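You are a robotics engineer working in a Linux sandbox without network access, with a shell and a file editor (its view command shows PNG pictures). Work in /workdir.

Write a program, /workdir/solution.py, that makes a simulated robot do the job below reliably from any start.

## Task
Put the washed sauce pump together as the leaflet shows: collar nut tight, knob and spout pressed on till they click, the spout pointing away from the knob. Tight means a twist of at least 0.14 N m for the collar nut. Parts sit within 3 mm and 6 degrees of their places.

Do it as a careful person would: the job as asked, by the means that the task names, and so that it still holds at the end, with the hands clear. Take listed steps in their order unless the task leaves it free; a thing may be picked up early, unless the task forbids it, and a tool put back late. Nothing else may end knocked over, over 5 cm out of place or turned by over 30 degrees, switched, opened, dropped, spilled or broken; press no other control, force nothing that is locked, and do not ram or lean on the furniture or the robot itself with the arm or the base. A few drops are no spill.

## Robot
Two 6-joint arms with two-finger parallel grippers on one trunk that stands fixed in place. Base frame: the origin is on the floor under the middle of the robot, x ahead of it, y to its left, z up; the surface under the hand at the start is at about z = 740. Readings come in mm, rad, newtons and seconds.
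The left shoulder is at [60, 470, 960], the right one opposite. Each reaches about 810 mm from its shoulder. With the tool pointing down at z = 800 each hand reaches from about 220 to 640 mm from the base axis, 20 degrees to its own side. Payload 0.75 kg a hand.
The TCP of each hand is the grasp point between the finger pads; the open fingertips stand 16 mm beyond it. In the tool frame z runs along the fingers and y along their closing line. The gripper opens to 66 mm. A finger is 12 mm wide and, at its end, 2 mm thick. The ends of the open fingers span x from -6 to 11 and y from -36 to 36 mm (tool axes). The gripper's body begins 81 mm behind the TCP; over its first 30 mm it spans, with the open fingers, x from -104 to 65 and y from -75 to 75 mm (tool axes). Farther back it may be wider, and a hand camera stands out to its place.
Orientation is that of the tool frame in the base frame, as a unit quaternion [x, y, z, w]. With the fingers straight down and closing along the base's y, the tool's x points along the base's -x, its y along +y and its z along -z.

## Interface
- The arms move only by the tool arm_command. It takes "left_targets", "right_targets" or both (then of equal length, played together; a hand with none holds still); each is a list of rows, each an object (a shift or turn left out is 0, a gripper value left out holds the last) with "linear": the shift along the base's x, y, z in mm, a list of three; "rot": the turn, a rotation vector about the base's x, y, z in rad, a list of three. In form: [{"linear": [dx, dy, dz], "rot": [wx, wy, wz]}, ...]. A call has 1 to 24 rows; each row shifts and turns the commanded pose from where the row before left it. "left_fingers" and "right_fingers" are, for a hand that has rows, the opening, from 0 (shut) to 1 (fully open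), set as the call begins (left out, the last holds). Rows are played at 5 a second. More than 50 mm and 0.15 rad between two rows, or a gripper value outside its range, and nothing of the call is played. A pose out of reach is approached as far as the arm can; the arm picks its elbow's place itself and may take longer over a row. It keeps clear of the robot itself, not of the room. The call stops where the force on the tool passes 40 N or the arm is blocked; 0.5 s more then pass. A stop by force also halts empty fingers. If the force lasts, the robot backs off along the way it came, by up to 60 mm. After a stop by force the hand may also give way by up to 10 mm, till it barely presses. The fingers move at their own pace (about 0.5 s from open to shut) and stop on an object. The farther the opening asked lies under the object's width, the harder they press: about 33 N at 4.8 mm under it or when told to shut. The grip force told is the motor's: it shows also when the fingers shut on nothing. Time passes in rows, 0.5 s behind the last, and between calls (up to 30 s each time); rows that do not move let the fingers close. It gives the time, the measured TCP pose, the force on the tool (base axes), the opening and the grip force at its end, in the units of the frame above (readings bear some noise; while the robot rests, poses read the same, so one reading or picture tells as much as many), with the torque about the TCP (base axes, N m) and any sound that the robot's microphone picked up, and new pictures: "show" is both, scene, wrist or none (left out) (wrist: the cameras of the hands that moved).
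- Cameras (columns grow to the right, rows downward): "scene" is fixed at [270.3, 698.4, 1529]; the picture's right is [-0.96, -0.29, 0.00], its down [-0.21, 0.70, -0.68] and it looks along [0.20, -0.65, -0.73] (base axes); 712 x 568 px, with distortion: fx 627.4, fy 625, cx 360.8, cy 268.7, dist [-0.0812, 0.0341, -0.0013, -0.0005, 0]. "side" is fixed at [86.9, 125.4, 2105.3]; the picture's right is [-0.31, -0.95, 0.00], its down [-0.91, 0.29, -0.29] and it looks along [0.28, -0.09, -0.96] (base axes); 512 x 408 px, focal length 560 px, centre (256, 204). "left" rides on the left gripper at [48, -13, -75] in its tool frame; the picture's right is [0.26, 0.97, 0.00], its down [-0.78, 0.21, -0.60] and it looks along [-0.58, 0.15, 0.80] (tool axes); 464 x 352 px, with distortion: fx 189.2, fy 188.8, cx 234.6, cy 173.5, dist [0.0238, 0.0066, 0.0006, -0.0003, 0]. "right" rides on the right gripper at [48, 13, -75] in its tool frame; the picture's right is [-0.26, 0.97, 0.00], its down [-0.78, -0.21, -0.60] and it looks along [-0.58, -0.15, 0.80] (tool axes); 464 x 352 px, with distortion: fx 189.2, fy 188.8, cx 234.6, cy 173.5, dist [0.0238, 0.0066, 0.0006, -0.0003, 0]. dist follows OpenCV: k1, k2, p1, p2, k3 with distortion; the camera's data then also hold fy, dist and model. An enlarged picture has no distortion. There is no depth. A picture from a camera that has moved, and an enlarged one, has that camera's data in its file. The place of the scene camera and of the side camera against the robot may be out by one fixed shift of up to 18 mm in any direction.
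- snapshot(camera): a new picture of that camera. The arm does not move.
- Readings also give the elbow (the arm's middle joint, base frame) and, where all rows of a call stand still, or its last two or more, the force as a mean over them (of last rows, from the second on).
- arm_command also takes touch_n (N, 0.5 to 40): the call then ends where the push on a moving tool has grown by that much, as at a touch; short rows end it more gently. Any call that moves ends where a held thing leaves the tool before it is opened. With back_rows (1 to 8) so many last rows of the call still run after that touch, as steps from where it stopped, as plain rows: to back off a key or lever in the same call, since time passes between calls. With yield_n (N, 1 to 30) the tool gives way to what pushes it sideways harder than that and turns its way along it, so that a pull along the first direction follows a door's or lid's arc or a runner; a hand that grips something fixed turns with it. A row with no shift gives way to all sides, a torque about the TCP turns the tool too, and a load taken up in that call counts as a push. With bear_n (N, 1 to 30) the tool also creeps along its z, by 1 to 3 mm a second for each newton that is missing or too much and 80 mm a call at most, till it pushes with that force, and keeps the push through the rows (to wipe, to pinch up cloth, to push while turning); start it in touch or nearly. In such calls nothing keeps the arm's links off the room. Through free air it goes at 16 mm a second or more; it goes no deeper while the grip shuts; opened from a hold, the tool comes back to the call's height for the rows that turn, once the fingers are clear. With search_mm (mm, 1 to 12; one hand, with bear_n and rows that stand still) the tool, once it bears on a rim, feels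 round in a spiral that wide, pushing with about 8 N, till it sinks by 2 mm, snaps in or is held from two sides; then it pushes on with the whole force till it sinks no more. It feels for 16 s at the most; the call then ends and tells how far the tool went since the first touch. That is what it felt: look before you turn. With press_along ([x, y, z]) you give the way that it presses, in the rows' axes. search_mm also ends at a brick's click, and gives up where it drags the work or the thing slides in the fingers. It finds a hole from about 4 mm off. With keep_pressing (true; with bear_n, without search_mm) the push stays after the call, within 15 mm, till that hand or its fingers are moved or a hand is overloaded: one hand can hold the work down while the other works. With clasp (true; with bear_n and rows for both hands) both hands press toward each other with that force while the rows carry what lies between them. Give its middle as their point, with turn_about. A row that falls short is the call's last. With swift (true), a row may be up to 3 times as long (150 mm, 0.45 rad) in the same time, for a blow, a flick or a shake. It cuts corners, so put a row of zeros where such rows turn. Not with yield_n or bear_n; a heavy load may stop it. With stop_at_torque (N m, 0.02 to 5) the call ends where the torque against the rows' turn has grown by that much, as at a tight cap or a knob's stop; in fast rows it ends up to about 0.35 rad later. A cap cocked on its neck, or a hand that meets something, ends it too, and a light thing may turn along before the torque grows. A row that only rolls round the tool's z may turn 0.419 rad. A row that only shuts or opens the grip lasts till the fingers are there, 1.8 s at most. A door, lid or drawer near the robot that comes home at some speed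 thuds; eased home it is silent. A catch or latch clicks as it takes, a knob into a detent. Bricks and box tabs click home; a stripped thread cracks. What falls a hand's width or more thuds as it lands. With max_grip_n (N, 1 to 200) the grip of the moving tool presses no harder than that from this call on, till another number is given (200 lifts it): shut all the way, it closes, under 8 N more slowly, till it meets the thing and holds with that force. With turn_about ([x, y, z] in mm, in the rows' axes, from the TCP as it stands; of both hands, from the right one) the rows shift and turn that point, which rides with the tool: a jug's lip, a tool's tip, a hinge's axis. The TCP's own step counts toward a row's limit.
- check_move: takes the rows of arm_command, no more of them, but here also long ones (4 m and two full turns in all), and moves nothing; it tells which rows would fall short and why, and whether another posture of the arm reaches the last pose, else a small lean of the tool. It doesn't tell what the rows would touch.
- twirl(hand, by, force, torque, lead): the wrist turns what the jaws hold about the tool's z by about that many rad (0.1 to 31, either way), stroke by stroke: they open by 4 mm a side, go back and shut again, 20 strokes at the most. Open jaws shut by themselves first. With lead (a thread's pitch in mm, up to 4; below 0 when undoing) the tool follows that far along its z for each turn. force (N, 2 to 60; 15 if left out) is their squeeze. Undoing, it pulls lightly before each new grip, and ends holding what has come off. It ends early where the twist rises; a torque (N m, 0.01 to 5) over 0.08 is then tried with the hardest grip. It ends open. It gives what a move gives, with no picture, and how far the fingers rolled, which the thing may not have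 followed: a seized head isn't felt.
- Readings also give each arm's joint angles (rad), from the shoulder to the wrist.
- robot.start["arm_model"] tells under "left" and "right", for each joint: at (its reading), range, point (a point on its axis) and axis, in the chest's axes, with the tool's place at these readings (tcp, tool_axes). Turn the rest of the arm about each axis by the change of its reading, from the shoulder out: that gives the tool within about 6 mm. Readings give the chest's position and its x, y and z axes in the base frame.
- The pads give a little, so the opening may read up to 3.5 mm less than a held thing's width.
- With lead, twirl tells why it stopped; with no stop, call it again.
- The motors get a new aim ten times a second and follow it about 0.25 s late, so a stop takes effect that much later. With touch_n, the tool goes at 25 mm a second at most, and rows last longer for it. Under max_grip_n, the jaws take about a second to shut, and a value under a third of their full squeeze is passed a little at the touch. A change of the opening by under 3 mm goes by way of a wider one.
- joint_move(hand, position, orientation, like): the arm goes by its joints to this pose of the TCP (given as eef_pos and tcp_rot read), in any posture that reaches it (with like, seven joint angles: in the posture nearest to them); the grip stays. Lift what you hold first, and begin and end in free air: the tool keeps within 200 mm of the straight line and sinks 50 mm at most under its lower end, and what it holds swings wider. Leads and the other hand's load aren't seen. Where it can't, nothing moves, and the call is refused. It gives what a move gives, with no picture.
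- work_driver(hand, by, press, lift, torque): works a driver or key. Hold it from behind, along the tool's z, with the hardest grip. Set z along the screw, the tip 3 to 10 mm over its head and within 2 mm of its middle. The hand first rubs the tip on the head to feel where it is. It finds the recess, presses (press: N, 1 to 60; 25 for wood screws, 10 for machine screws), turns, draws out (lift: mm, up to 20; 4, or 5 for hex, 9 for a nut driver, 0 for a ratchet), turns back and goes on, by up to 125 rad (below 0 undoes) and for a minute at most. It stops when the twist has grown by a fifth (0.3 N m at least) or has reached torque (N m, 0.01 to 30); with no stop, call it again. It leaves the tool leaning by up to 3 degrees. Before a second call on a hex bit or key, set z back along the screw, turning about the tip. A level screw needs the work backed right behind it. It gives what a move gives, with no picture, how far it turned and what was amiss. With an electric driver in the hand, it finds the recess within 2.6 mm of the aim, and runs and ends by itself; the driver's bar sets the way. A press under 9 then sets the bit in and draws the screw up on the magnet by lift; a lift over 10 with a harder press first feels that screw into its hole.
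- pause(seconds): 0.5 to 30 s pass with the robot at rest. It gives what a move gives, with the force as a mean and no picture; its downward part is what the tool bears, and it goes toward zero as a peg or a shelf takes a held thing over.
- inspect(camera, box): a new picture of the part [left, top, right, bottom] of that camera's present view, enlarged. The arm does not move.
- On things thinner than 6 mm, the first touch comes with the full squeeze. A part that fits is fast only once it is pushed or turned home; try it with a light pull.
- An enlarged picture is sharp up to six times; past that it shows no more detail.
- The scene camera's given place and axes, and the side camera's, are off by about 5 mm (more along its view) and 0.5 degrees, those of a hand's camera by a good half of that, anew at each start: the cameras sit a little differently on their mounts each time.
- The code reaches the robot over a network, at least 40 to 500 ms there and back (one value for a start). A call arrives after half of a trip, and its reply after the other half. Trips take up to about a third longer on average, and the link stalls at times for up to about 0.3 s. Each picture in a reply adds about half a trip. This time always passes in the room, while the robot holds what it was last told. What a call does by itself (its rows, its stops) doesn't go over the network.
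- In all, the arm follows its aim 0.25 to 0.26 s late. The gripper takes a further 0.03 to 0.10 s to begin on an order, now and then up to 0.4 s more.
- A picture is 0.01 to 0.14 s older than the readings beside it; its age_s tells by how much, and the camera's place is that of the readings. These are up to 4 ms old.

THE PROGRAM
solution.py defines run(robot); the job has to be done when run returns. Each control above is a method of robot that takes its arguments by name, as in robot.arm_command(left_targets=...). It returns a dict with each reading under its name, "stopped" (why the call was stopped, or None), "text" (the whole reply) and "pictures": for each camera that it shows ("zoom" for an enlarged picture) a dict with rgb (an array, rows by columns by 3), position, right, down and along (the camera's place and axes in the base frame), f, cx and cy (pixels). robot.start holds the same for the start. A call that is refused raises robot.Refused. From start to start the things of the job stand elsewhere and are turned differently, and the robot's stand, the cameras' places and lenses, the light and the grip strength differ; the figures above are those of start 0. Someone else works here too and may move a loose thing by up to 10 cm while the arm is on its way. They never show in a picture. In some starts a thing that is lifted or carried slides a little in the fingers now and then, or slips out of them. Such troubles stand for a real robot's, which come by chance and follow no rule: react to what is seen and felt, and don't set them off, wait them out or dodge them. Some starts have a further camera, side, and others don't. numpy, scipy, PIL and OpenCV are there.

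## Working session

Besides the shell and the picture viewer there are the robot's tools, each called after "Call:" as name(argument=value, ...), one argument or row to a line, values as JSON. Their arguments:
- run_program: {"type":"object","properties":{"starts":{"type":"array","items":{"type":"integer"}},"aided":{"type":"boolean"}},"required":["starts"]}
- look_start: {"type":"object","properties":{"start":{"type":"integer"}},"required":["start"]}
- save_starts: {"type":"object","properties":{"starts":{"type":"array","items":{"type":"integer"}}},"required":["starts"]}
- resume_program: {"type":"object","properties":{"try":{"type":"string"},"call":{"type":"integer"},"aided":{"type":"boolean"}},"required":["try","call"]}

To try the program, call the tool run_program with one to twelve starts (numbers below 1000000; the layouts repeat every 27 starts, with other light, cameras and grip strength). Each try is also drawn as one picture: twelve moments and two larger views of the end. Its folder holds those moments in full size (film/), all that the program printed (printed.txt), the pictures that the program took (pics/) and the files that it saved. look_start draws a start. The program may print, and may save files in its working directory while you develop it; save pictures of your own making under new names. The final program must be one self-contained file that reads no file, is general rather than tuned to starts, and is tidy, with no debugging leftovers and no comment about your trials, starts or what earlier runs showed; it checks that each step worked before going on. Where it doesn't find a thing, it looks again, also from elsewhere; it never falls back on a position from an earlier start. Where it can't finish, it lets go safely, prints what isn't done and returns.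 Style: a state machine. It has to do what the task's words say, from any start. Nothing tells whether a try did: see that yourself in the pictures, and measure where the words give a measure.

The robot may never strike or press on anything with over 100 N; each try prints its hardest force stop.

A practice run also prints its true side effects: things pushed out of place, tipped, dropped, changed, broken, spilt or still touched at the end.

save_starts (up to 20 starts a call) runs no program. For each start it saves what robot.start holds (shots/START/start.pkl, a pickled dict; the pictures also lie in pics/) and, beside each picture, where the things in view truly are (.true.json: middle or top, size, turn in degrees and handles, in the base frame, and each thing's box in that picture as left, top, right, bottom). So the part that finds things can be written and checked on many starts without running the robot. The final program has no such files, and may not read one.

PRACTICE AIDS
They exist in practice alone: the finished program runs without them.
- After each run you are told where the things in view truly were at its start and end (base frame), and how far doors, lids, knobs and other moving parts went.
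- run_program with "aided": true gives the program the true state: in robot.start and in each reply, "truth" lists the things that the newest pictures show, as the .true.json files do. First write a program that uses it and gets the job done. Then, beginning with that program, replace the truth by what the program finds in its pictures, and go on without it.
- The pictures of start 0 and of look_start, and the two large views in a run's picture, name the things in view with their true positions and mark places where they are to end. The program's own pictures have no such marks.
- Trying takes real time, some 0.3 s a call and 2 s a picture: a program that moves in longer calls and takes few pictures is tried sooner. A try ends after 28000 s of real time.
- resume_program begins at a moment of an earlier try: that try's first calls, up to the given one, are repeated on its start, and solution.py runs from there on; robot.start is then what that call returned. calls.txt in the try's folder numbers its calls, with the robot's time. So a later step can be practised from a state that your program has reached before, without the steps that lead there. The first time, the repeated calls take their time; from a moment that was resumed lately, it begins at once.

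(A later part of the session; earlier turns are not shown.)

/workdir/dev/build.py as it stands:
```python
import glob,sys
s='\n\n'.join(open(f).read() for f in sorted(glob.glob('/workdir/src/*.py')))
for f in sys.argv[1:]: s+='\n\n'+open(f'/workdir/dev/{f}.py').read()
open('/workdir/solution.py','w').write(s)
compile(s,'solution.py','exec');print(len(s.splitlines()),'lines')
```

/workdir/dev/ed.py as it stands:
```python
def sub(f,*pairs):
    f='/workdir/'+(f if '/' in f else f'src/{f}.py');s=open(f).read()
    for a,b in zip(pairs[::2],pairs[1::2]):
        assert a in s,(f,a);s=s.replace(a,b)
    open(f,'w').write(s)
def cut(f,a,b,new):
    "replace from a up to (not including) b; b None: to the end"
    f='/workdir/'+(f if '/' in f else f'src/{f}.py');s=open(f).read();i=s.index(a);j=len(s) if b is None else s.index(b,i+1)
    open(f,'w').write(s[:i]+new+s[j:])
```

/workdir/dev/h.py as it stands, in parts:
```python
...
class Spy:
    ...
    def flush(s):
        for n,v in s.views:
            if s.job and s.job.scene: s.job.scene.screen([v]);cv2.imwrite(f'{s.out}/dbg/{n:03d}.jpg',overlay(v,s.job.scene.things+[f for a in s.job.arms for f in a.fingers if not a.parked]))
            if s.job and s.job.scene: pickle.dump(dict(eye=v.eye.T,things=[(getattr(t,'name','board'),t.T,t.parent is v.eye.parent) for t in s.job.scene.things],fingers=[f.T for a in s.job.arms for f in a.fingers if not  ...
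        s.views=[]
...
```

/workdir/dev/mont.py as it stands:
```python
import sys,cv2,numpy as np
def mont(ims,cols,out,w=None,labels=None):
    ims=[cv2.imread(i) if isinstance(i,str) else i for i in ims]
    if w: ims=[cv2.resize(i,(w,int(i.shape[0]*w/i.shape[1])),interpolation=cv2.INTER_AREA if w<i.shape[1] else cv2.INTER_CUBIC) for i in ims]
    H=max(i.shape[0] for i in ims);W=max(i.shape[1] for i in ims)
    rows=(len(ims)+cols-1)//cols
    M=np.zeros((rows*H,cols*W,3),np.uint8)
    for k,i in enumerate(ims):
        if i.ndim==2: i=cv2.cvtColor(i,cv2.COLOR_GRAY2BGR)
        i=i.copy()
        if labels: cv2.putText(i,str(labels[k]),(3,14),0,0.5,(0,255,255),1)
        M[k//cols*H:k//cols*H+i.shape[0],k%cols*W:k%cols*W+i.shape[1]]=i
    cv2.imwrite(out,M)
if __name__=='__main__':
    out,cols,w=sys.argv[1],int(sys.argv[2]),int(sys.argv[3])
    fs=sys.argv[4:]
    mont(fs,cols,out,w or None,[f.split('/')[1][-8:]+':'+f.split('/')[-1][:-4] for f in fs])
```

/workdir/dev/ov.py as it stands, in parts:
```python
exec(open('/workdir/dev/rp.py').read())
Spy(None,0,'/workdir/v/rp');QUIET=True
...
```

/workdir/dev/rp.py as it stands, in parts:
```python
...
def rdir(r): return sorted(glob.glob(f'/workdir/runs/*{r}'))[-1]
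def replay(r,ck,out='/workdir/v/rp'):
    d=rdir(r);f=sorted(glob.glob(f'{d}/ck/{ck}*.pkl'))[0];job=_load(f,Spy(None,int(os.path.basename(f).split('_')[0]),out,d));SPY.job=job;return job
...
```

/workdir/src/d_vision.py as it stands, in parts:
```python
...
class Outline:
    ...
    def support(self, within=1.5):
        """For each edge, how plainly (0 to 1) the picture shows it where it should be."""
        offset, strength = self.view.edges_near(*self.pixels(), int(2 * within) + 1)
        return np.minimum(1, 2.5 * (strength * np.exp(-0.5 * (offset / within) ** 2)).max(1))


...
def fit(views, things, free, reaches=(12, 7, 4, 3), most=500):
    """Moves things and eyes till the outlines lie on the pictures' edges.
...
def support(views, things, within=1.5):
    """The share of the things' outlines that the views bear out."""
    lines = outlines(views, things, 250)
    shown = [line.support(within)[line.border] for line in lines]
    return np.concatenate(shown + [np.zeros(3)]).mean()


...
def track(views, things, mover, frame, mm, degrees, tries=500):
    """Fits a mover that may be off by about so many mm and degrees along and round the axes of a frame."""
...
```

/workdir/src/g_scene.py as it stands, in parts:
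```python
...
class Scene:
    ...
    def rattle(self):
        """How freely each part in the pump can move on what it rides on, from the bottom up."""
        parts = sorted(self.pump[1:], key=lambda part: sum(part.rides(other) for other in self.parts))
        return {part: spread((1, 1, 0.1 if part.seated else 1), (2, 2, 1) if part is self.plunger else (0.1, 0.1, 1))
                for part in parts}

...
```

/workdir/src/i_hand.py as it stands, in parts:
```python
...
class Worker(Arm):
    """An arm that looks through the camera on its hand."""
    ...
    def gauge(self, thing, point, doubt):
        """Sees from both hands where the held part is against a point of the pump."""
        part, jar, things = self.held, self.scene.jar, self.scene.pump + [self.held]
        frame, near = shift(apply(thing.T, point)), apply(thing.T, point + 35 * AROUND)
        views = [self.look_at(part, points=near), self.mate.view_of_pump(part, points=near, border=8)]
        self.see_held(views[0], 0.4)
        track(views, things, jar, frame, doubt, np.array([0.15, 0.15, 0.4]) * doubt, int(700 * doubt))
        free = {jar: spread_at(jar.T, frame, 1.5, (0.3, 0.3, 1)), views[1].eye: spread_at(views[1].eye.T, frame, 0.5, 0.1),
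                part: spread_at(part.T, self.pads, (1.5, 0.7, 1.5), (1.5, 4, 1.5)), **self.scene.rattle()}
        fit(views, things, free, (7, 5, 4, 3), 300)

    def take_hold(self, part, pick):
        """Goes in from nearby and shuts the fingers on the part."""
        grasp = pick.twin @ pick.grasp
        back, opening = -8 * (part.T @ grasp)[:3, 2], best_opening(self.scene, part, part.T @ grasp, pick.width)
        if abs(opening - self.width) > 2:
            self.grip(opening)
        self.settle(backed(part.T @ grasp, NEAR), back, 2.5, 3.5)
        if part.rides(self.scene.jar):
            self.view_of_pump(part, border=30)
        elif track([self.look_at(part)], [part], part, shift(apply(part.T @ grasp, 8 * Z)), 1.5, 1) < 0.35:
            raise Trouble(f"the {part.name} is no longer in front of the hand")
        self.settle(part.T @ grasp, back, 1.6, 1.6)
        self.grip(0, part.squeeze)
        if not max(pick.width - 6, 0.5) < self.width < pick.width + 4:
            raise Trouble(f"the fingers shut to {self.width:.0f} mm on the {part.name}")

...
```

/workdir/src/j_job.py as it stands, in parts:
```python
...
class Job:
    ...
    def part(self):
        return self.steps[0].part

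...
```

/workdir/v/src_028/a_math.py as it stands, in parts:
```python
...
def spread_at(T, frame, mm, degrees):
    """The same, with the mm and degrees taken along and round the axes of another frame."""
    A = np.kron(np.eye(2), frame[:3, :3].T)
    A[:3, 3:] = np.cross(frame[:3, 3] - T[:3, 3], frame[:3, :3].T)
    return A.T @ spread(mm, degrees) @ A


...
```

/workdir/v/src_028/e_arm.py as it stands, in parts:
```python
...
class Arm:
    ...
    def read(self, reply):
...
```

Call:
run_program(
  starts=[51,53,13,50,54,56,58,61],
  aided=true,
)

```text
start 51: the program ran to its end; ended at 1808 s after 704 calls; force stops 0; side effects: none; picture: runs/029_start51/film.png
truly, at the start (base frame, mm): pump body middle [398.0, -150.0, 808.0], turned -82.0 degrees; jar lid middle [516.0, 18.0, 768.0], turned -2.0 degrees; valve ball middle [390.0, -242.0, 766.0], turned 90.0 degrees; valve ball middle [390.0, -295.0, 766.0], turned 90.0 degrees; pump spring middle [442.0, 108.0, 774.0], turned -104.0 degrees; pump plunger middle [632.0, -129.0, 787.0], turned -29.0 degrees; portion ring middle [610.0, -67.0, 758.0], turned -150.0 degrees; portion ring middle [398.0, -454.0, 758.0], turned 102.0 degrees; collar nut middle [312.0, 147.0, 754.0], turned 66.0 degrees; plunger knob middle [323.0, -68.0, 757.0], turned -84.0 degrees; pump spout middle [334.0, -207.0, 760.0], turned 139.0 degrees; red napkin middle [386.0, 306.0, 765.0], its own corners [[406.0, 293.0, 743.0], [313.0, 386.0, 743.0], [307.0, 343.0, 743.0], [382.0, 258.0, 743.0]], 24% lying open; sauce jar middle [525.0, -150.0, 799.0], turned -90.0 degrees; draining board middle [475.0, -150.0, 757.0], turned -90.0 degrees; blue marker peg middle [644.0, 325.0, 760.0], turned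 -90.0 degrees; blue glass cloth middle [541.0, 433.0, 765.0], its own corners [[471.0, 434.0, 745.0], [511.0, 371.0, 743.0], [594.0, 382.0, 743.0], [527.0, 454.0, 743.0]], 23% lying open
truly, at the end (base frame, mm): pump body middle [522.0, -239.0, 816.0], turned -89.0 degrees; jar lid middle [521.0, -240.0, 856.0], turned -89.0 degrees; pump spring middle [522.0, -216.0, 808.0], turned -90.0 degrees; pump plunger middle [522.0, -215.0, 878.0], turned -72.0 degrees; portion ring middle [522.0, -215.0, 884.0], turned -77.0 degrees; portion ring middle [522.0, -215.0, 896.0], turned -123.0 degrees; collar nut middle [522.0, -215.0, 864.0], turned 29.0 degrees; plunger knob middle [522.0, -215.0, 924.0], turned 59.0 degrees; pump spout middle [524.0, -302.0, 888.0], turned -88.0 degrees
The pump is put together: the collar nut took 0.25 N m, knob and spout clicked.

start 53: the program ran to its end; ended at 1449 s after 760 calls; force stops 0; side effects: none; picture: runs/029_start53/film.png
truly, at the start (base frame, mm): pump body middle [622.0, -219.0, 808.0], turned -64.0 degrees; jar lid middle [674.0, 286.0, 767.0], turned 157.0 degrees; valve ball middle [440.0, -42.0, 766.0], turned 90.0 degrees; valve ball middle [440.0, -95.0, 766.0], turned 90.0 degrees; pump spring middle [399.0, 108.0, 774.0], turned 153.0 degrees; pump plunger middle [489.0, 235.0, 799.0], turned -170.0 degrees; portion ring middle [546.0, 369.0, 752.0], turned 162.0 degrees; portion ring middle [365.0, 258.0, 746.0], turned 126.0 degrees; collar nut middle [368.0, -30.0, 760.0], turned 23.0 degrees; plunger knob middle [500.0, 330.0, 763.0], turned -179.0 degrees; pump spout middle [401.0, -173.0, 762.0], turned 127.0 degrees; draining board middle [525.0, 50.0, 757.0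], turned -90.0 degrees; sauce jar middle [575.0, 50.0, 799.0], turned -90.0 degrees
truly, at the end (base frame, mm): pump body middle [573.0, 52.0, 816.0], turned -90.0 degrees; jar lid middle [573.0, 50.0, 856.0], turned -90.0 degrees; pump spring middle [573.0, 76.0, 808.0], turned 61.0 degrees; pump plunger middle [573.0, 75.0, 878.0], turned 98.0 degrees; portion ring middle [573.0, 76.0, 896.0], turned -23.0 degrees; portion ring middle [573.0, 76.0, 884.0], turned 56.0 degrees; collar nut middle [573.0, 76.0, 864.0], turned 125.0 degrees; plunger knob middle [573.0, 75.0, 924.0], turned 92.0 degrees; pump spout middle [573.0, -11.0, 888.0], turned -89.0 degrees
The pump is put together: the collar nut took 0.26 N m, knob and spout clicked.

start 13: the program ran to its end; ended at 1273 s after 677 calls; force stops 0; side effects: none; picture: runs/029_start13/film.png
truly, at the start (base frame, mm): pump body middle [607.0, -316.0, 808.0], turned -116.0 degrees; jar lid middle [555.0, 81.0, 768.0], turned -176.0 degrees; valve ball middle [390.0, -192.0, 766.0], turned 90.0 degrees; valve ball middle [390.0, -245.0, 766.0], turned 90.0 degrees; pump spring middle [309.0, 195.0, 751.0], turned -89.0 degrees; pump plunger middle [322.0, -42.0, 787.0], turned -174.0 degrees; portion ring middle [378.0, -1.0, 758.0], turned -60.0 degrees; portion ring middle [336.0, -97.0, 758.0], turned -50.0 degrees; collar nut middle [475.0, -242.0, 766.0], turned 79.0 degrees; plunger knob middle [430.0, 86.0, 763.0], turned -137.0 degrees; pump spout middle [297.0, -210.0, 750.0], turned 131.0 degrees; sauce jar middle [525.0, -100.0, 799.0], turned -90.0 degrees; draining board middle [475.0, -100.0, 757.0], turned -90.0 degrees; red napkin middle [386.0, 356.0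, 765.0], its own corners [[406.0, 343.0, 743.0], [313.0, 436.0, 743.0], [307.0, 393.0, 743.0], [382.0, 308.0, 743.0]], 24% lying open; folded teal t-shirt middle [478.0, -664.0, 769.0], turned -89.0 degrees; folded teal t-shirt middle [495.0, -659.0, 749.0], turned -91.0 degrees
truly, at the end (base frame, mm): pump body middle [524.0, -100.0, 816.0], turned -91.0 degrees; jar lid middle [524.0, -100.0, 856.0], turned -91.0 degrees; valve ball middle [524.0, -131.0, 841.0], turned 29.0 degrees; valve ball middle [525.0, -76.0, 787.0], turned 92.0 degrees; pump spring middle [526.0, -77.0, 808.0], turned -77.0 degrees; pump plunger middle [525.0, -76.0, 878.0], turned -71.0 degrees; portion ring middle [525.0, -76.0, 884.0], turned -46.0 degrees; portion ring middle [525.0, -76.0, 896.0], turned -24.0 degrees; collar nut middle [525.0, -76.0, 864.0], turned 68.0 degrees; plunger knob middle [525.0, -76.0, 924.0], turned 176.0 degrees; pump spout middle [524.0, -163.0, 888.0], turned -90.0 degrees; red napkin middle [386.0, 356.0, 765.0], its own corners [[406.0, 343.0, 743.0], [313.0, 436.0, 743.0], [307.0, 393.0, 743.0], [382.0, 308.0, 743.0]], 24% lying open
The pump is put together: the collar nut took 0.30 N m, knob and spout clicked.

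start 50: the program ran to its end; ended at 1233 s after 603 calls; force stops 0; side effects: none; picture: runs/029_start50/film.png
truly, at the start (base frame, mm): pump body middle [595.0, -243.0, 808.0], turned 19.0 degrees; jar lid middle [562.0, 205.0, 768.0], turned -4.0 degrees; valve ball middle [390.0, -142.0, 766.0], turned 90.0 degrees; valve ball middle [390.0, -195.0, 766.0], turned 90.0 degrees; pump spring middle [338.0, 25.0, 774.0], turned 155.0 degrees; pump plunger middle [440.0, -158.0, 799.0], turned -170.0 degrees; portion ring middle [327.0, 170.0, 752.0], turned -177.0 degrees; portion ring middle [440.0, -208.0, 758.0], turned 79.0 degrees; collar nut middle [307.0, -133.0, 754.0], turned -68.0 degrees; plunger knob middle [443.0, 76.0, 763.0], turned 104.0 degrees; pump spout middle [381.0, -361.0, 757.0], turned 51.0 degrees; sauce jar middle [525.0, -50.0, 799.0], turned -90.0 degrees; draining board middle [475.0, -50.0, 757.0], turned -90.0 degrees; red napkin middle [386.0, 406.0, 765.0], its own corners [[406.0, 393.0, 743.0], [313.0, 486.0, 743.0], [307.0, 443.0, 743.0], [381.0, 359.0, 743.0]], 24% lying open
truly, at the end (base frame, mm): pump body middle [525.0, -50.0, 816.0], turned -91.0 degrees; jar lid middle [524.0, -51.0, 856.0], turned -91.0 degrees; pump spring middle [525.0, -25.0, 808.0], turned -171.0 degrees; pump plunger middle [526.0, -26.0, 878.0], turned 146.0 degrees; portion ring middle [526.0, -26.0, 896.0], turned -51.0 degrees; portion ring middle [526.0, -26.0, 884.0], turned 154.0 degrees; collar nut middle [525.0, -26.0, 864.0], turned 166.0 degrees; plunger knob middle [526.0, -26.0, 924.0], turned 104.0 degrees; pump spout middle [524.0, -113.0, 888.0], turned -91.0 degrees; red napkin middle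 [386.0, 406.0, 765.0], its own corners [[406.0, 393.0, 743.0], [313.0, 486.0, 743.0], [307.0, 443.0, 743.0], [381.0, 359.0, 743.0]], 24% lying open
The pump is put together: the collar nut took 0.30 N m, knob and spout clicked.

start 54: the program ran to its end; ended at 1532 s after 750 calls; force stops 0; side effects: none; picture: runs/029_start54/film.png
truly, at the start (base frame, mm): pump body middle [448.0, -167.0, 808.0], turned -40.0 degrees; jar lid middle [524.0, 284.0, 768.0], turned 102.0 degrees; valve ball middle [390.0, -42.0, 766.0], turned 90.0 degrees; valve ball middle [390.0, -95.0, 766.0], turned 90.0 degrees; pump spring middle [529.0, 161.0, 774.0], turned 3.0 degrees; pump plunger middle [310.0, 368.0, 787.0], turned 117.0 degrees; portion ring middle [590.0, -123.0, 758.0], turned -50.0 degrees; portion ring middle [317.0, 142.0, 746.0], turned 1.0 degrees; collar nut middle [316.0, 47.0, 760.0], turned -180.0 degrees; plunger knob middle [287.0, 216.0, 751.0], turned -90.0 degrees; pump spout middle [610.0, 49.0, 764.0], turned -89.0 degrees; sauce jar middle [525.0, 50.0, 799.0], turned -90.0 degrees; draining board middle [475.0, 50.0, 757.0], turned -90.0 degrees
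truly, at the end (base frame, mm): pump body middle [521.0, 21.0, 816.0], turned -88.0 degrees; jar lid middle [521.0, 19.0, 856.0], turned -88.0 degrees; pump spring middle [521.0, 44.0, 808.0], turned 41.0 degrees; pump plunger middle [520.0, 44.0, 878.0], turned 35.0 degrees; portion ring middle [520.0, 44.0, 896.0], turned -67.0 degrees; portion ring middle [520.0, 45.0, 884.0], turned -19.0 degrees; collar nut middle [521.0, 45.0, 864.0], turned -67.0 degrees; plunger knob middle [520.0, 44.0, 924.0], turned 118.0 degrees; pump spout middle [524.0, -42.0, 888.0], turned -88.0 degrees; red napkin middle [386.0, 506.0, 765.0], its own corners [[406.0, 493.0, 743.0], [313.0, 586.0, 743.0], [307.0, 543.0, 743.0], [382.0, 458.0, 743.0]], 24% lying open; folded teal t-shirt middle [478.0, -514.0, 769.0], turned -89.0 degrees; folded teal t-shirt middle [495.0, -509.0, 749.0], turned -91.0 degrees
The pump is put together: the collar nut took 0.30 N m, knob and spout clicked.

start 56: the program ran to its end; ended at 1403 s after 625 calls; force stops 0; side effects: none; picture: runs/029_start56/film.png
truly, at the start (base frame, mm): pump body middle [577.0, -174.0, 808.0], turned 25.0 degrees; jar lid middle [535.0, 307.0, 768.0], turned -74.0 degrees; valve ball middle [390.0, -42.0, 766.0], turned 90.0 degrees; valve ball middle [390.0, -95.0, 766.0], turned 90.0 degrees; pump spring middle [350.0, 54.0, 774.0], turned 142.0 degrees; pump plunger middle [309.0, -15.0, 787.0], turned 157.0 degrees; portion ring middle [472.0, -222.0, 758.0], turned -150.0 degrees; portion ring middle [425.0, -168.0, 758.0], turned -93.0 degrees; collar nut middle [310.0, 190.0, 754.0], turned -157.0 degrees; plunger knob middle [410.0, 183.0, 764.0], turned -119.0 degrees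; pump spout middle [464.0, -77.0, 764.0], turned -30.0 degrees; sauce jar middle [525.0, 50.0, 799.0], turned -90.0 degrees; draining board middle [475.0, 50.0, 757.0], turned -90.0 degrees
truly, at the end (base frame, mm): pump body middle [527.0, 52.0, 816.0], turned -90.0 degrees; jar lid middle [526.0, 50.0, 856.0], turned -90.0 degrees; pump spring middle [526.0, 74.0, 808.0], turned -90.0 degrees; pump plunger middle [526.0, 75.0, 878.0], turned -120.0 degrees; portion ring middle [526.0, 75.0, 884.0], turned -85.0 degrees; portion ring middle [526.0, 75.0, 896.0], turned -169.0 degrees; collar nut middle [527.0, 75.0, 864.0], turned 140.0 degrees; plunger knob middle [526.0, 75.0, 924.0], turned -54.0 degrees; pump spout middle [528.0, -11.0, 888.0], turned -88.0 degrees; red napkin middle [386.0, 506.0, 765.0], its own corners [[406.0, 493.0, 743.0], [313.0, 586.0, 743.0], [307.0, 543.0, 743.0], [382.0, 458.0, 743.0]], 24% lying open; folded teal t-shirt middle [478.0, -514.0, 769.0], turned -89.0 degrees; folded teal t-shirt middle [495.0, -509.0, 749.0], turned -91.0 degrees
The pump is put together: the collar nut took 0.25 N m, knob and spout clicked.

start 58: the program ran to its end; ended at 1361 s after 685 calls; force stops 0; side effects: none; picture: runs/029_start58/film.png
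truly, at the start (base frame, mm): pump body middle [476.0, -210.0, 808.0], turned -115.0 degrees; jar lid middle [346.0, 119.0, 768.0], turned -175.0 degrees; valve ball middle [390.0, -42.0, 766.0], turned 90.0 degrees; valve ball middle [390.0, -95.0, 766.0], turned 90.0 degrees; pump spring middle [307.0, 296.0, 751.0], turned -90.0 degrees; pump plunger middle [425.0, 335.0, 799.0], turned 21.0 degrees; portion ring middle [635.0, 110.0, 746.0], turned -60.0 degrees; portion ring middle [347.0, -214.0, 758.0], turned -73.0 degrees; collar nut middle [319.0, -18.0, 761.0], turned -21.0 degrees; plunger knob middle [490.0, 378.0, 752.0], turned 47.0 degrees; pump spout middle [591.0, -123.0, 762.0], turned -145.0 degrees; sauce jar middle [525.0, 50.0, 799.0], turned -90.0 degrees; draining board middle [475.0, 50.0, 757.0], turned -90.0 degrees; red napkin middle [386.0, 506.0, 765.0], its own corners [[406.0, 493.0, 743.0], [313.0, 586.0, 743.0], [307.0, 543.0, 743.0], [382.0, 458.0, 743.0]], 24% lying open
truly, at the end (base frame, mm): pump body middle [523.0, -26.0, 816.0], turned -88.0 degrees; jar lid middle [523.0, -27.0, 856.0], turned -88.0 degrees; pump spring middle [522.0, -3.0, 808.0], turned -158.0 degrees; pump plunger middle [522.0, -2.0, 878.0], turned -40.0 degrees; portion ring middle [523.0, -2.0, 884.0], turned -79.0 degrees; portion ring middle [523.0, -2.0, 896.0], turned 49.0 degrees; collar nut middle [522.0, -2.0, 864.0], turned -151.0 degrees; plunger knob middle [522.0, -2.0, 924.0], turned -92.0 degrees; pump spout middle [524.0, -89.0, 888.0], turned -89.0 degrees; red napkin middle [386.0, 506.0, 765.0], its own corners [[406.0, 493.0, 743.0], [313.0, 586.0, 743.0], [307.0, 543.0, 743.0], [382.0, 458.0, 743.0]], 24% lying open;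 folded teal t-shirt middle [478.0, -514.0, 769.0], turned -89.0 degrees; folded teal t-shirt middle [495.0, -509.0, 749.0], turned -91.0 degrees
The pump is put together: the collar nut took 0.27 N m, knob and spout clicked.

start 61: the program ran to its end; ended at 1187 s after 617 calls; force stops 0; side effects: none; picture: runs/029_start61/film.png
truly, at the start (base frame, mm): pump body middle [543.0, -343.0, 808.0], turned -35.0 degrees; jar lid middle [550.0, 157.0, 768.0], turned -176.0 degrees; valve ball middle [390.0, -142.0, 766.0], turned 90.0 degrees; valve ball middle [390.0, -195.0, 766.0], turned 90.0 degrees; pump spring middle [298.0, 205.0, 762.0], turned 143.0 degrees; pump plunger middle [383.0, 149.0, 799.0], turned 84.0 degrees; portion ring middle [470.0, -174.0, 758.0], turned -44.0 degrees; portion ring middle [603.0, -45.0, 758.0], turned 109.0 degrees; collar nut middle [451.0, -254.0, 766.0], turned -97.0 degrees; plunger knob middle [415.0, 230.0, 763.0], turned -94.0 degrees; pump spout middle [590.0, -197.0, 760.0], turned 23.0 degrees; sauce jar middle [525.0, -50.0, 799.0], turned -90.0 degrees; draining board middle [475.0, -50.0, 757.0], turned -90.0 degrees; red napkin middle [386.0, 406.0, 765.0], its own corners [[406.0, 393.0, 743.0], [313.0, 486.0, 743.0], [307.0, 443.0, 743.0], [382.0, 358.0, 743.0]], 24% lying open; folded teal t-shirt middle [478.0, -614.0, 769.0], turned -89.0 degrees; folded teal t-shirt middle [495.0, -609.0, 749.0], turned -91.0 degrees
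truly, at the end (base frame, mm): pump body middle [427.0, -44.0, 816.0], turned -92.0 degrees; jar lid middle [426.0, -45.0, 856.0], turned -92.0 degrees; pump spring middle [428.0, -21.0, 808.0], turned 76.0 degrees; pump plunger middle [428.0, -21.0, 878.0], turned -178.0 degrees; portion ring middle [427.0, -21.0, 884.0], turned 174.0 degrees; portion ring middle [427.0, -21.0, 896.0], turned 135.0 degrees; collar nut middle [427.0, -21.0, 864.0], turned -165.0 degrees; plunger knob middle [428.0, -21.0, 924.0], turned 137.0 degrees; pump spout middle [425.0, -107.0, 888.0], turned -92.0 degrees; red napkin middle [386.0, 406.0, 765.0], its own corners [[406.0, 393.0, 743.0], [313.0, 486.0, 743.0], [307.0, 443.0, 743.0], [382.0, 358.0, 743.0]], 24% lying open
The pump is put together: the collar nut took 0.28 N m, knob and spout clicked.
```

```bash
cd /workdir; cp -r src v/src_029; python3 dev/build.py; cp solution.py v/solution_029.py; W=150 dev/tb 029 'CAMERAS|TUG|RELAY|tumbled|ASKEW'
```

```text
2412 lines
== 029_start13 671 FINISH  right t=1254 real=2553 cpu=386 mem=306
 0 CAMERAS scene right left
 92 RELAY [536. 94. 752.]
589 RELAY [525. -147. 870.]
601 TROUBLE the spout can't be lined up
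   601 true [490 -130 911] t0 y179 mine [490. -142. 911.]
602 RELAY [524. -149. 871.]
606 RELAY [523. -150. 872.]
671 ASKEW 0.27
== 029_start50 597 FINISH  right t=1211 real=2408 cpu=363 mem=279
 0 CAMERAS scene right left
538 RELAY [529. -86. 869.]
597 ASKEW 0.36
== 029_start51 697 FINISH  right t=1780 real=3093 cpu=476 mem=335
 0 CAMERAS scene right left
 64 TUG pump body right t=226
 76 TUG [-0.4 -90. -0.] [2. 0.8 -3.5]
172 TROUBLE the lid has caught and pries the fingers open
   172 true [522 -236 883] t14 y-89 mine [515. -231. 865.]
637 RELAY [510. -262. 870.]
697 ASKEW 0.08
== 029_start53 753 FINISH  left t=1425 real=2732 cpu=385 mem=277
 0 CAMERAS scene right left
 87 RELAY [625. 284. 752.]
106 RELAY [625. 284. 752.]
611 RELAY [584. 16. 871.]
647 RELAY [584. 15. 870.]
696 RELAY [585. 15. 871.]
753 ASKEW 0.49
== 029_start54 745 FINISH  right t=1514 real=2783 cpu=392 mem=279
 0 CAMERAS scene right left
 24 TUG pump body right t=52
 36 TUG [0.2 -30. -0.] [7. 8.5 -3.5]
110 TROUBLE the left arm was stopped in row 1 (left hand): the held thing left the tool; the commanded pose is now the measured one
   110 true [527 267 768] t0 y103 mine [539. 284. 815.]
596 RELAY [533. -10. 872.]
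662 RELAY [395. 67. 752.]
684 RELAY [531. -10. 870.]
745 ASKEW 1.05
== 029_start56 619 FINISH  right t=1382 real=2566 cpu=372 mem=299
 0 CAMERAS scene right left
 54 RELAY [396. 108. 752.]
568 RELAY [535. 34. 872.]
619 ASKEW 0.36
== 029_start58 679 FINISH  right t=1339 real=2549 cpu=400 mem=286
 0 CAMERAS scene right left
 26 TUG pump body right t=61
 38 TUG [-0.4 -75. -0.] [6. 6.9 -3.2]
209 TROUBLE the spring is not where it was
   209 true [285 354 751] t90 y-78 mine None
622 RELAY [507. -50. 870.]
630 RELAY [506. -51. 870.]
679 ASKEW 0.69
== 029_start61 611 FINISH  right t=1168 real=2358 cpu=384 mem=283
 0 CAMERAS scene right left
 27 TUG pump body right t=52
 39 TUG [-90. 0. -0.] [-0.3 0.3 -3.]
554 RELAY [437. -85. 873.]
611 ASKEW 0.05
```

```bash
cd /workdir; W=150 dev/lg 029_start54 98 113 '^ *[0-9]+ (inspect|snapshot|orient)' | head -30; W=150 dev/lg 029_start51 155 200 '^ *[0-9]+ (inspect|snapshot|orient|settle)' | head -40;  W=150 dev/lg 029_start13 585 625 '^ *[0-9]+ (inspect|snapshot|orient|settle)' | head -40
```

```text
 99 close lid 0.74 65 [0.7 -0.6 -0.1][0.4 -0.5 -0.]
 99 pick 6.23 left 4
 99 TAKE lid left t=214
100 settle 1 [-0.5 0.4 -0.]
101 track lid 0.87 [0.5 -0.3 0.3][0. -0.2 -0.]
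106 settle 5 [-3. 1.3 -2.7]
107 grip 2.90 29.40 [-0.1 0.6 -0.3] F [-3.9 2.2 4.4]
109 track lid 0.35 [3.6 1. -4.4][1. -7.6 0.2]
109 track lid 0.32 [0.5 -0.3 0.4][-1.9 6.2 -0.]
109 track lid 0.34 [0.2 -0.3 0.5][-0.1 -1.1 -0.]
109 CARRY lid left t=230
110 ! stopped in row 1 (left hand): the held thing left the tool; the commanded pose is now the measured one
110 TROUBLE the left arm was stopped in row 1 (left hand): the held thing left the tool; the commanded pose is now the measured one
110 true [527 267 768] t0 y103 mine [539. 284. 815.]
110 RECOVER lid left t=231
111 grip 17.00 0.00 [-0.8 0.7 0.] F [-7.9 4.3 -0.5]
112 SURVEY lid left t=235
156 gauge 77 92 74 87 [1.2 0.4 0.5] [0.5 0.1 -0.2] miss [-3.8 2. -21.2][-0.4 -1.4 0.6]
156 PUT lid right t=487
159 gauge 78 91 88 87 [-2.8 0.3 0.4] [-0.3 -0.1 0.4] miss [2.4 -0.5 -0.6][0.2 0.2 -0.4]
162 gauge 75 83 75 84 [2.3 -0.8 -0.1] [0.1 -0.1 -0.6] miss [-2.5 1.2 1.1][-0.3 0.2 1.]
168 gauge 78 85 82 84 [-0.8 -0.3 0.2] [-0.1 0.1 0.6] miss [0.4 -0. -1.8][-0.1 -0. -0.6]
169 stir [2.1 0.2 6.1] F [-0.7 -1.6 4.9]
170 stir [2.3 1.5 3.6] F [1. 2.1 4.5]
172 lower 11.86 F [0.8 1.6 10.8]
172 TROUBLE the lid has caught and pries the fingers open
172 true [522 -236 883] t14 y-89 mine [515. -231. 865.]
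172 RECOVER lid right t=524
173 CARRY lid right t=527
175 track lid 0.83 [0.4 -0.4 -0.1][-0.6 1. -0.7]
177 gauge 82 92 67 85 [1.3 0.3 1.2] [0.5 -0.5 0.] miss [-1.2 -0. -20.2][0.4 -0.5 0.6]
177 PUT lid right t=528
181 gauge 81 87 93 86 [-3.4 1.1 -1.2] [0.3 -0.1 0.7] miss [4.5 -1. 2.9][0. -0.2 -0.9]
184 gauge 77 83 70 82 [0.9 -1.4 -0.3] [-0.2 0.1 -0.7] miss [-1.7 0.8 -0.][-0.2 -0.1 0.3]
187 gauge 78 83 92 82 [-0.7 1. 0.5] [0. -0.1 0.3] miss [0.9 -1.4 1.7][-0.1 -0.2 -0.6]
191 gauge 78 88 74 84 [1. -0.3 -0.6] [0. -0. -0.1] miss [-0.8 0.9 0.][0. -0.2 0.3]
192 stir [2.1 0.7 5.8] F [0.7 0.5 4.9]
193 stir [0.4 0.4 0.1] F [1.2 1. 1.4]
194 lower 2.24 F [-0.1 1. 2.2]
195 grip 20.00 0.20 [0.8 -0.6 0.2] F [0.9 1. 2.2]
196 CHECK lid right t=570
197 track eye 0.79 [-3.4 -3.6 -0.8][-0.1 0. 1.]
198 track jar 0.95 [-0.3 -0.1 -2.][0.2 0.5 -0.8]
198 track lid 0.88 [0.5 0.3 -0.1][0.2 -0.1 1.]
198 TRUE [523, -240, 799.0] -88.00 | body [-1 1] z760 t0 y-88 | lid [-1 1] z840 t0 y-87
198 NEXT_STEP lid right t=570
198 MAKE_ROOM ball right t=570
198 PLAN ball right t=570
198 pick 0.58 right 14
198 true [390 -242 766] t0 y90 [390 -295 766] t0 y90 mine [376. -288. 766.]
198 APPROACH ball right t=570
587 grip 22.60 26.10 [-0.1 -0.2 -0.4] F [-1.3 -0.7 4.1]
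589 track spout 0.69 [-0.4 0.3 0.2][-0.4 0.2 -0.5]
589 CARRY spout right t=1078
589 RELAY [525. -147. 870.]
591 track spout 0.65 [-0.2 -0.3 -0.4][-0.8 0.2 0.5]
591 track spout 0.66 [0. 0.2 -0.1][0. 0.1 0.3]
591 track spout 0.67 [-0. -0.1 -0.][-0. -0. 0.1]
591 track spout 0.65 [-0. 0.3 -0.1][0.3 0.1 0.3]
591 track spout 0.65 [0. 0.4 -0.1][0. 0.1 0.5]
594 track jar 0.83 [0.8 -0.5 2.1][-0.5 0.5 -0.3]
595 track eye 0.87 [1.4 0.8 0.7][-0.2 0. -0.2]
597 gauge 62 81 85 83 [4.4 3.4 1.9] [-0.1 0. -1.2] miss [-3. -0.1 -18.4][-0.2 0.7 -0.8]
597 PUT spout right t=1094
601 gauge 45 22 76 81 [-1.1 6.9 1.4] [-10.6 0.7 -6.] miss [2.5 2.8 -1.3][10.8 -0.7 6.6]
601 TROUBLE the spout can't be lined up
601 true [490 -130 911] t0 y179 mine [490. -142. 911.]
601 RECOVER spout right t=1108
602 CARRY spout right t=1114
602 RELAY [524. -149. 871.]
604 track spout 0.63 [0.3 1.7 -2.2][8.8 -0.4 3.2]
604 track spout 0.67 [0.2 -0.5 0.][-0.1 -0.3 -0.4]
604 track spout 0.67 [0. 0.8 -0.][-0.1 -0. 1.7]
604 track spout 0.65 [0.3 0.9 0.][0. -0.4 1.8]
604 track spout 0.65 [-0.1 -0.9 -0.1][-1.3 -0.3 1.8]
606 gauge 63 78 79 84 [0.5 0.5 -1.3] [1.5 -0.5 3.4] miss [0.2 -0.1 -21.8][-10.5 0.9 -6.8]
606 CARRY spout right t=1118
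606 RELAY [523. -150. 872.]
608 track spout 0.66 [-0.2 -1.6 0.2][-1.9 0.1 0.3]
608 track spout 0.65 [-0.1 0.3 -0.1][0.3 0.2 -0.3]
608 track spout 0.66 [0.1 0.3 -0.1][-0.2 0.1 1.4]
608 track spout 0.65 [-0. 1.3 -0.3][0.9 0.3 1.1]
608 track spout 0.67 [0. 0.5 0.][0.4 0. 0.2]
610 gauge 60 78 85 84 [0.2 1.7 -1.] [2. 0.2 -0.3] miss [-0.3 -3.3 -19.8][-0.6 0.2 -0.2]
610 PUT spout right t=1128
613 gauge 56 78 84 84 [-0.6 0.4 -0.3] [-0.2 -0.1 0.] miss [1.2 -0.1 1.7][0.5 -0.2 0.4]
619 gauge 38 34 77 84 [-0.9 1.5 -0.8] [-7.6 0.6 -2.3] miss [2.3 5.1 -1.2][7.5 -0.4 3.]
624 gauge 67 82 78 83 [0.6 -3.3 1.7] [8.1 -0.7 2.3] miss [-0.7 -3.9 -2.4][-8.1 0.6 -3.]
```

```bash
cd /workdir; grep -n "gauge" dev/h.py | cut -c1-250; sed -n '/def .*gauge\|_wrap(Worker,.gauge/,+5p' dev/h.py | cut -c1-260; for d in runs/02[3-9]*; do [ -f $d/log.txt ] && awk -v d=$(basename $d) '$2=="CARRY"||$2=="PUT"{p=$3} $2=="gauge"&&$4<45&&$4>0{print d,p,$0}' $d/log.txt; done | sed 's/  */ /g;s/_start/:/;s/miss.*//' | awk '{n[$1" "$2]++; if(n[$1" "$2]==1) l[$1" "$2]=$0} END{for(k in n) print n[k],l[k]}' | sort -k2 | cut -c1-120 | head -50
```

```text
95:@_wrap(Worker,'gauge')
101:    V=[v for n,v in SPY.views[-2:]];d=rel()-a;P('   gauge',*['%d'%(100*support([v],x)) for x in([A.held],A.scene.pump) for v in V],d[:3],d[3:],'miss',st(A.held.T@inv(SPY.job.twin),SPY.job.place.pose(-2)))
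@_wrap(Worker,'gauge')
def _(old,A,t,p,d):
    global QUIET
    rel=lambda: np.r_[A.held.middle-apply(t.T,p),rotvec(A.held.T@inv(R)@J@inv(A.scene.jar.T))/DEG];R,J=A.held.T,A.scene.jar.T;a=rel();QUIET=True
    try: old(A,t,p,d)
    finally: QUIET=False
1 023:33 ball 192 gauge 90 16 88 73 [-0.2 -1.7 1.3] [-0. -0.7 -0.3] 
1 023:35 pump 165 gauge 53 33 65 85 [-1.7 7.2 2.6] [ 1.6 -0.1 3.3] 
1 023:36 spout 601 gauge 70 43 76 81 [ 0.2 -1.2 1. ] [ 0.3 0. -0.1] 
2 023:37 pump 164 gauge 50 30 86 83 [ 0. -4.5 4.5] [-2.2 -0.2 -0.2] 
2 023:37 spout 777 gauge 37 42 81 81 [-0.1 -0.3 2.4] [-4.4 0.3 -1.2] 
1 023:39 pump 72 gauge 49 37 52 89 [-13. -2.1 -0.8] [-1.1 2.1 -2.6] 
1 025:59 spout 747 gauge 31 9 58 90 [0.2 1. 2.5] [ 5.4 2.3 -1.1] 
2 025:68 ball 338 gauge 93 22 59 47 [-0.7 -4.2 1.7] [1.9 0.2 1.7] 
2 026:57 spout 598 gauge 43 38 85 80 [2.2 2.2 1.9] [-2.6 0.5 -3.6] 
2 028:47 ball 230 gauge 92 5 84 83 [-0.5 1.5 -4. ] [-2. 2.6 1.7] 
2 029:13 spout 601 gauge 45 22 76 81 [-1.1 6.9 1.4] [-10.6 0.7 -6. ] 
1 029:53 spout 744 gauge 64 33 76 70 [ 0.9 -0.2 -1.1] [-0.1 -0.2 0.3] 
2 029:56 ball 155 gauge 90 34 86 73 [1.4 0.5 1.7] [-1.7 -0.1 0.4] 
```

```bash
cd /workdir; cat > /tmp/e.py <<'E'
exec(open('/workdir/dev/ed.py').read())
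cut('i_hand','        track(views, things, jar, frame, doubt,','    def take_hold','''        for again in False, True:
            track(views, things, jar, frame, doubt, np.array([0.15, 0.15, 0.4]) * doubt, int(700 * doubt))
            if again:
                track(views, [part], part, self.pads, 1.5, 5, 6000)
            free = {jar: spread_at(jar.T, frame, 1.5, (0.3, 0.3, 1)), views[1].eye: spread_at(views[1].eye.T, frame, 0.5, 0.1),
                    part: spread_at(part.T, self.pads, (1.5, 0.7, 1.5), (1.5, 4, 1.5)), **self.scene.rattle()}
            fit(views, things, free, (7, 5, 4, 3), 300)
            if not 0 < support(views[1:], [part]) < 0.45:
                break
            doubt = 4

''')
E
python3 /tmp/e.py; cat > dev/t_gauge.py <<'E'
exec(open('/workdir/dev/rp.py').read())
for a in sys.argv[1:]:
    r,n=a.split(':');n=int(n);d=rdir(r)
    cks=[f for f in sorted(glob.glob(d+'/ck/*')) if int(os.path.basename(f)[:3])<n and f.endswith(('put.pkl','carry.pkl'))]
    if not cks or not os.path.exists(f'{d}/rec/{n:03d}.pkl'): print(a,'no rec');continue
    job=replay(r,os.path.basename(cks[-1])[:-4])
    old=Worker.gauge
    def g(A,*x):
        old(A,*x)
        if SPY.n>=n: raise SystemExit
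    Worker.gauge=g
    try: job.state()
    except BaseException as e:
        if not isinstance(e,SystemExit): print(repr(e)[:100])
    Worker.gauge=old;SPY.log.flush()
    for f in d+'/log.txt','/workdir/v/rp/log.txt':
        print(a,*[re.sub(' +',' ',l.strip()) for l in open(f) if l.split()[:2]==[str(n),'gauge']])
    print('    next',[re.sub(' +',' ',l.strip()) for l in open(d+'/log.txt') if l.split()[1:2]==['gauge'] and int(l.split()[0])>n][0])
E
python3 dev/t_gauge.py 029_start13:601 029_start13:619 029_start53:744 029_start56:155 028_start47:230 026_start57:598 025_start68:338 023_start33:192 023_start35:165 023_start37:164 023_start37:777 023_start39:72 2>&1 | cut -c1-170
```

```text
029_start13:601 601 gauge 45 22 76 81 [-1.1 6.9 1.4] [-10.6 0.7 -6. ] miss [ 2.5 2.8 -1.3][10.8 -0.7 6.6]
029_start13:601 601 gauge 55 76 84 81 [-1.7 0.1 -0.5] [-0.3 0. -0.1] miss [2.5 0.5 1.4][ 0.4 -0.1 0.3]
    next 606 gauge 63 78 79 84 [ 0.5 0.5 -1.3] [ 1.5 -0.5 3.4] miss [ 0.2 -0.1 -21.8][-10.5 0.9 -6.8]
029_start13:619 619 gauge 38 34 77 84 [-0.9 1.5 -0.8] [-7.6 0.6 -2.3] miss [ 2.3 5.1 -1.2][ 7.5 -0.4 3. ]
029_start13:619 619 gauge 60 74 79 82 [-1.1 -1. -1.4] [-0.2 0.2 0.5] miss [ 2.2 1.5 -0.4][ 0.1 -0. -0.2]
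    next 624 gauge 67 82 78 83 [ 0.6 -3.3 1.7] [ 8.1 -0.7 2.3] miss [-0.7 -3.9 -2.4][-8.1 0.6 -3. ]
029_start53:744 744 gauge 64 33 76 70 [ 0.9 -0.2 -1.1] [-0.1 -0.2 0.3] miss [-0.3 0.3 1.6][ 0.1 0.1 -0.1]
029_start53:744 744 gauge 65 33 76 74 [ 0.9 -0.3 -1. ] [-0.1 -0.2 0.3] miss [-0.3 0.3 1.5][ 0. 0.1 -0.2]
Traceback (most recent call last):
  File "/workdir/dev/t_gauge.py", line 18, in <module>
    print('    next',[re.sub(' +',' ',l.strip()) for l in open(d+'/log.txt') if l.split()[1:2]==['gauge'] and int(l.split()[0])>n][0])
                     ~~~~~~~~~~~~~~~~~~~~~~~~~~~~~~~~~~~~~~~~~~~~~~~~~~~~~~~~~~~~~~~~~~~~~~~~~~~~~~~~~~~~~~~~~~~~~~~~~~~~~~~~~~~~~^^^
IndexError: list index out of range
```

```bash
cd /workdir; sed -i 's/>n\]\[0\])/>n][:1])/' dev/t_gauge.py; python3 dev/t_gauge.py 029_start56:155 028_start47:230 026_start57:598 025_start68:338 023_start33:192 023_start35:165 023_start37:164 023_start37:777 023_start39:72 2>&1 | cut -c1-150
```

```text
029_start56:155 155 gauge 90 34 86 73 [1.4 0.5 1.7] [-1.7 -0.1 0.4] miss [-2.4 -0.1 -3.2][ 1.7 0.4 -0.2]
029_start56:155 155 gauge 83 81 83 72 [ 0.5 0.5 -1.9] [-10.3 -7.2 11.3] miss [-1.4 -0.1 0.4][ 10.3 7.5 -11. ]
    next ['158 gauge 91 28 88 76 [-0.3 -0.3 0. ] [-1.9 0.8 -0.1] miss [ 0.1 1.2 -1.9][ 2.1 -0.6 -0.1]']
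028_start47:230 230 gauge 92 5 84 83 [-0.5 1.5 -4. ] [-2. 2.6 1.7] miss [ 1. -2. 1.6][ 1.7 -2.3 -2.3]
028_start47:230 230 gauge 92 76 84 83 [-2. 0.9 0.9] [ 1.8 1.1 -4.7] miss [ 2.5 -1.5 -3.4][-2.1 -0.8 4.2]
    next ['233 gauge 92 76 83 80 [-0.8 -0.8 4.5] [-1.7 2.2 -0.3] miss [ 1.6 1.8 -4.4][ 1.6 -2.4 0.3]']
TypeError("'NoneType' object is not subscriptable")
026_start57:598 598 gauge 43 38 85 80 [2.2 2.2 1.9] [-2.6 0.5 -3.6] miss [ -5.6 1.5 -20.9][ 4.1 -0.9 5.3]
026_start57:598
    next ['603 gauge 68 54 80 82 [-1.5 -1. -1.4] [ 3.6 -0.7 2.2] miss [ 0.9 -2. 1.5][-3.7 0.6 -1.2]']
TypeError("'NoneType' object is not subscriptable")
025_start68:338 338 gauge 93 22 59 47 [-0.7 -4.2 1.7] [1.9 0.2 1.7] miss [ -4.1 -3.7 -22.3][-3.1 -0.9 -5.4]
025_start68:338
    next ['341 gauge 93 3 70 56 [ 0.6 -1. -0.5] [-0.4 -0.3 -0.3] miss [-0.3 1.2 -0.9][0.4 0. 0.4]']
023_start33:192 192 gauge 90 16 88 73 [-0.2 -1.7 1.3] [-0. -0.7 -0.3] miss [-1.2 1.5 -1.6][-0.1 0.9 0.5]
023_start33:192 192 gauge 88 28 87 72 [-0.3 -1.8 1.2] [ 0.4 -4.7 -10.5] miss [-1.1 1.6 -1.6][-0.6 4.8 10.7]
    next ['219 gauge 84 91 81 74 [1.4 0.1 0.9] [-0.2 0.2 -0.2] miss [ -2.9 1.6 -18.9][-0. 1.1 0.3]']
TypeError("'NoneType' object is not subscriptable")
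023_start35:165 165 gauge 53 33 65 85 [-1.7 7.2 2.6] [ 1.6 -0.1 3.3] miss [ -49.5 13.7 -102.4][11.2 28.7 -0.2]
023_start35:165
    next ['191 gauge 85 72 89 87 [ 0.1 1.8 -2.2] [-1. -0.8 -1.4] miss [ -5.7 5.2 -91.8][-0.1 -0.7 1.2]']
TypeError("'NoneType' object is not subscriptable")
023_start37:164 164 gauge 50 30 86 83 [ 0. -4.5 4.5] [-2.2 -0.2 -0.2] miss [ 3.1 8.1 -98. ][ 3.8 -0.4 0.4]
023_start37:164
    next ['167 gauge 74 19 85 71 [12.5 1.6 -7.6] [ -0.7 -13.1 -0.3] miss [-25.3 -0.3 -66.2][ 0.8 13.2 0.4]']
Trouble("the spout can't be lined up")
023_start37:777 777 gauge 37 42 81 81 [-0.1 -0.3 2.4] [-4.4 0.3 -1.2] miss [0.1 2.1 0.7][ 4.5 -0.5 0.8]
023_start37:777
    next ['780 gauge 36 47 82 80 [ 0.7 1.3 -0.4] [-0.3 -0. 1.3] miss [-0.6 -1.7 0. ][ 0.3 0.5 -1.2]']
TypeError("'NoneType' object is not subscriptable")
023_start39:72 72 gauge 49 37 52 89 [-13. -2.1 -0.8] [-1.1 2.1 -2.6] miss [-46. 9.7 -98.1][ 4.2 32.3 0.4]
023_start39:72
    next ['159 gauge 85 82 91 90 [-0.1 -0.4 2.7] [ 0. -1.1 0.5] miss [ -2.7 -1.6 -93.9][-0.7 0.9 0.1]']
```

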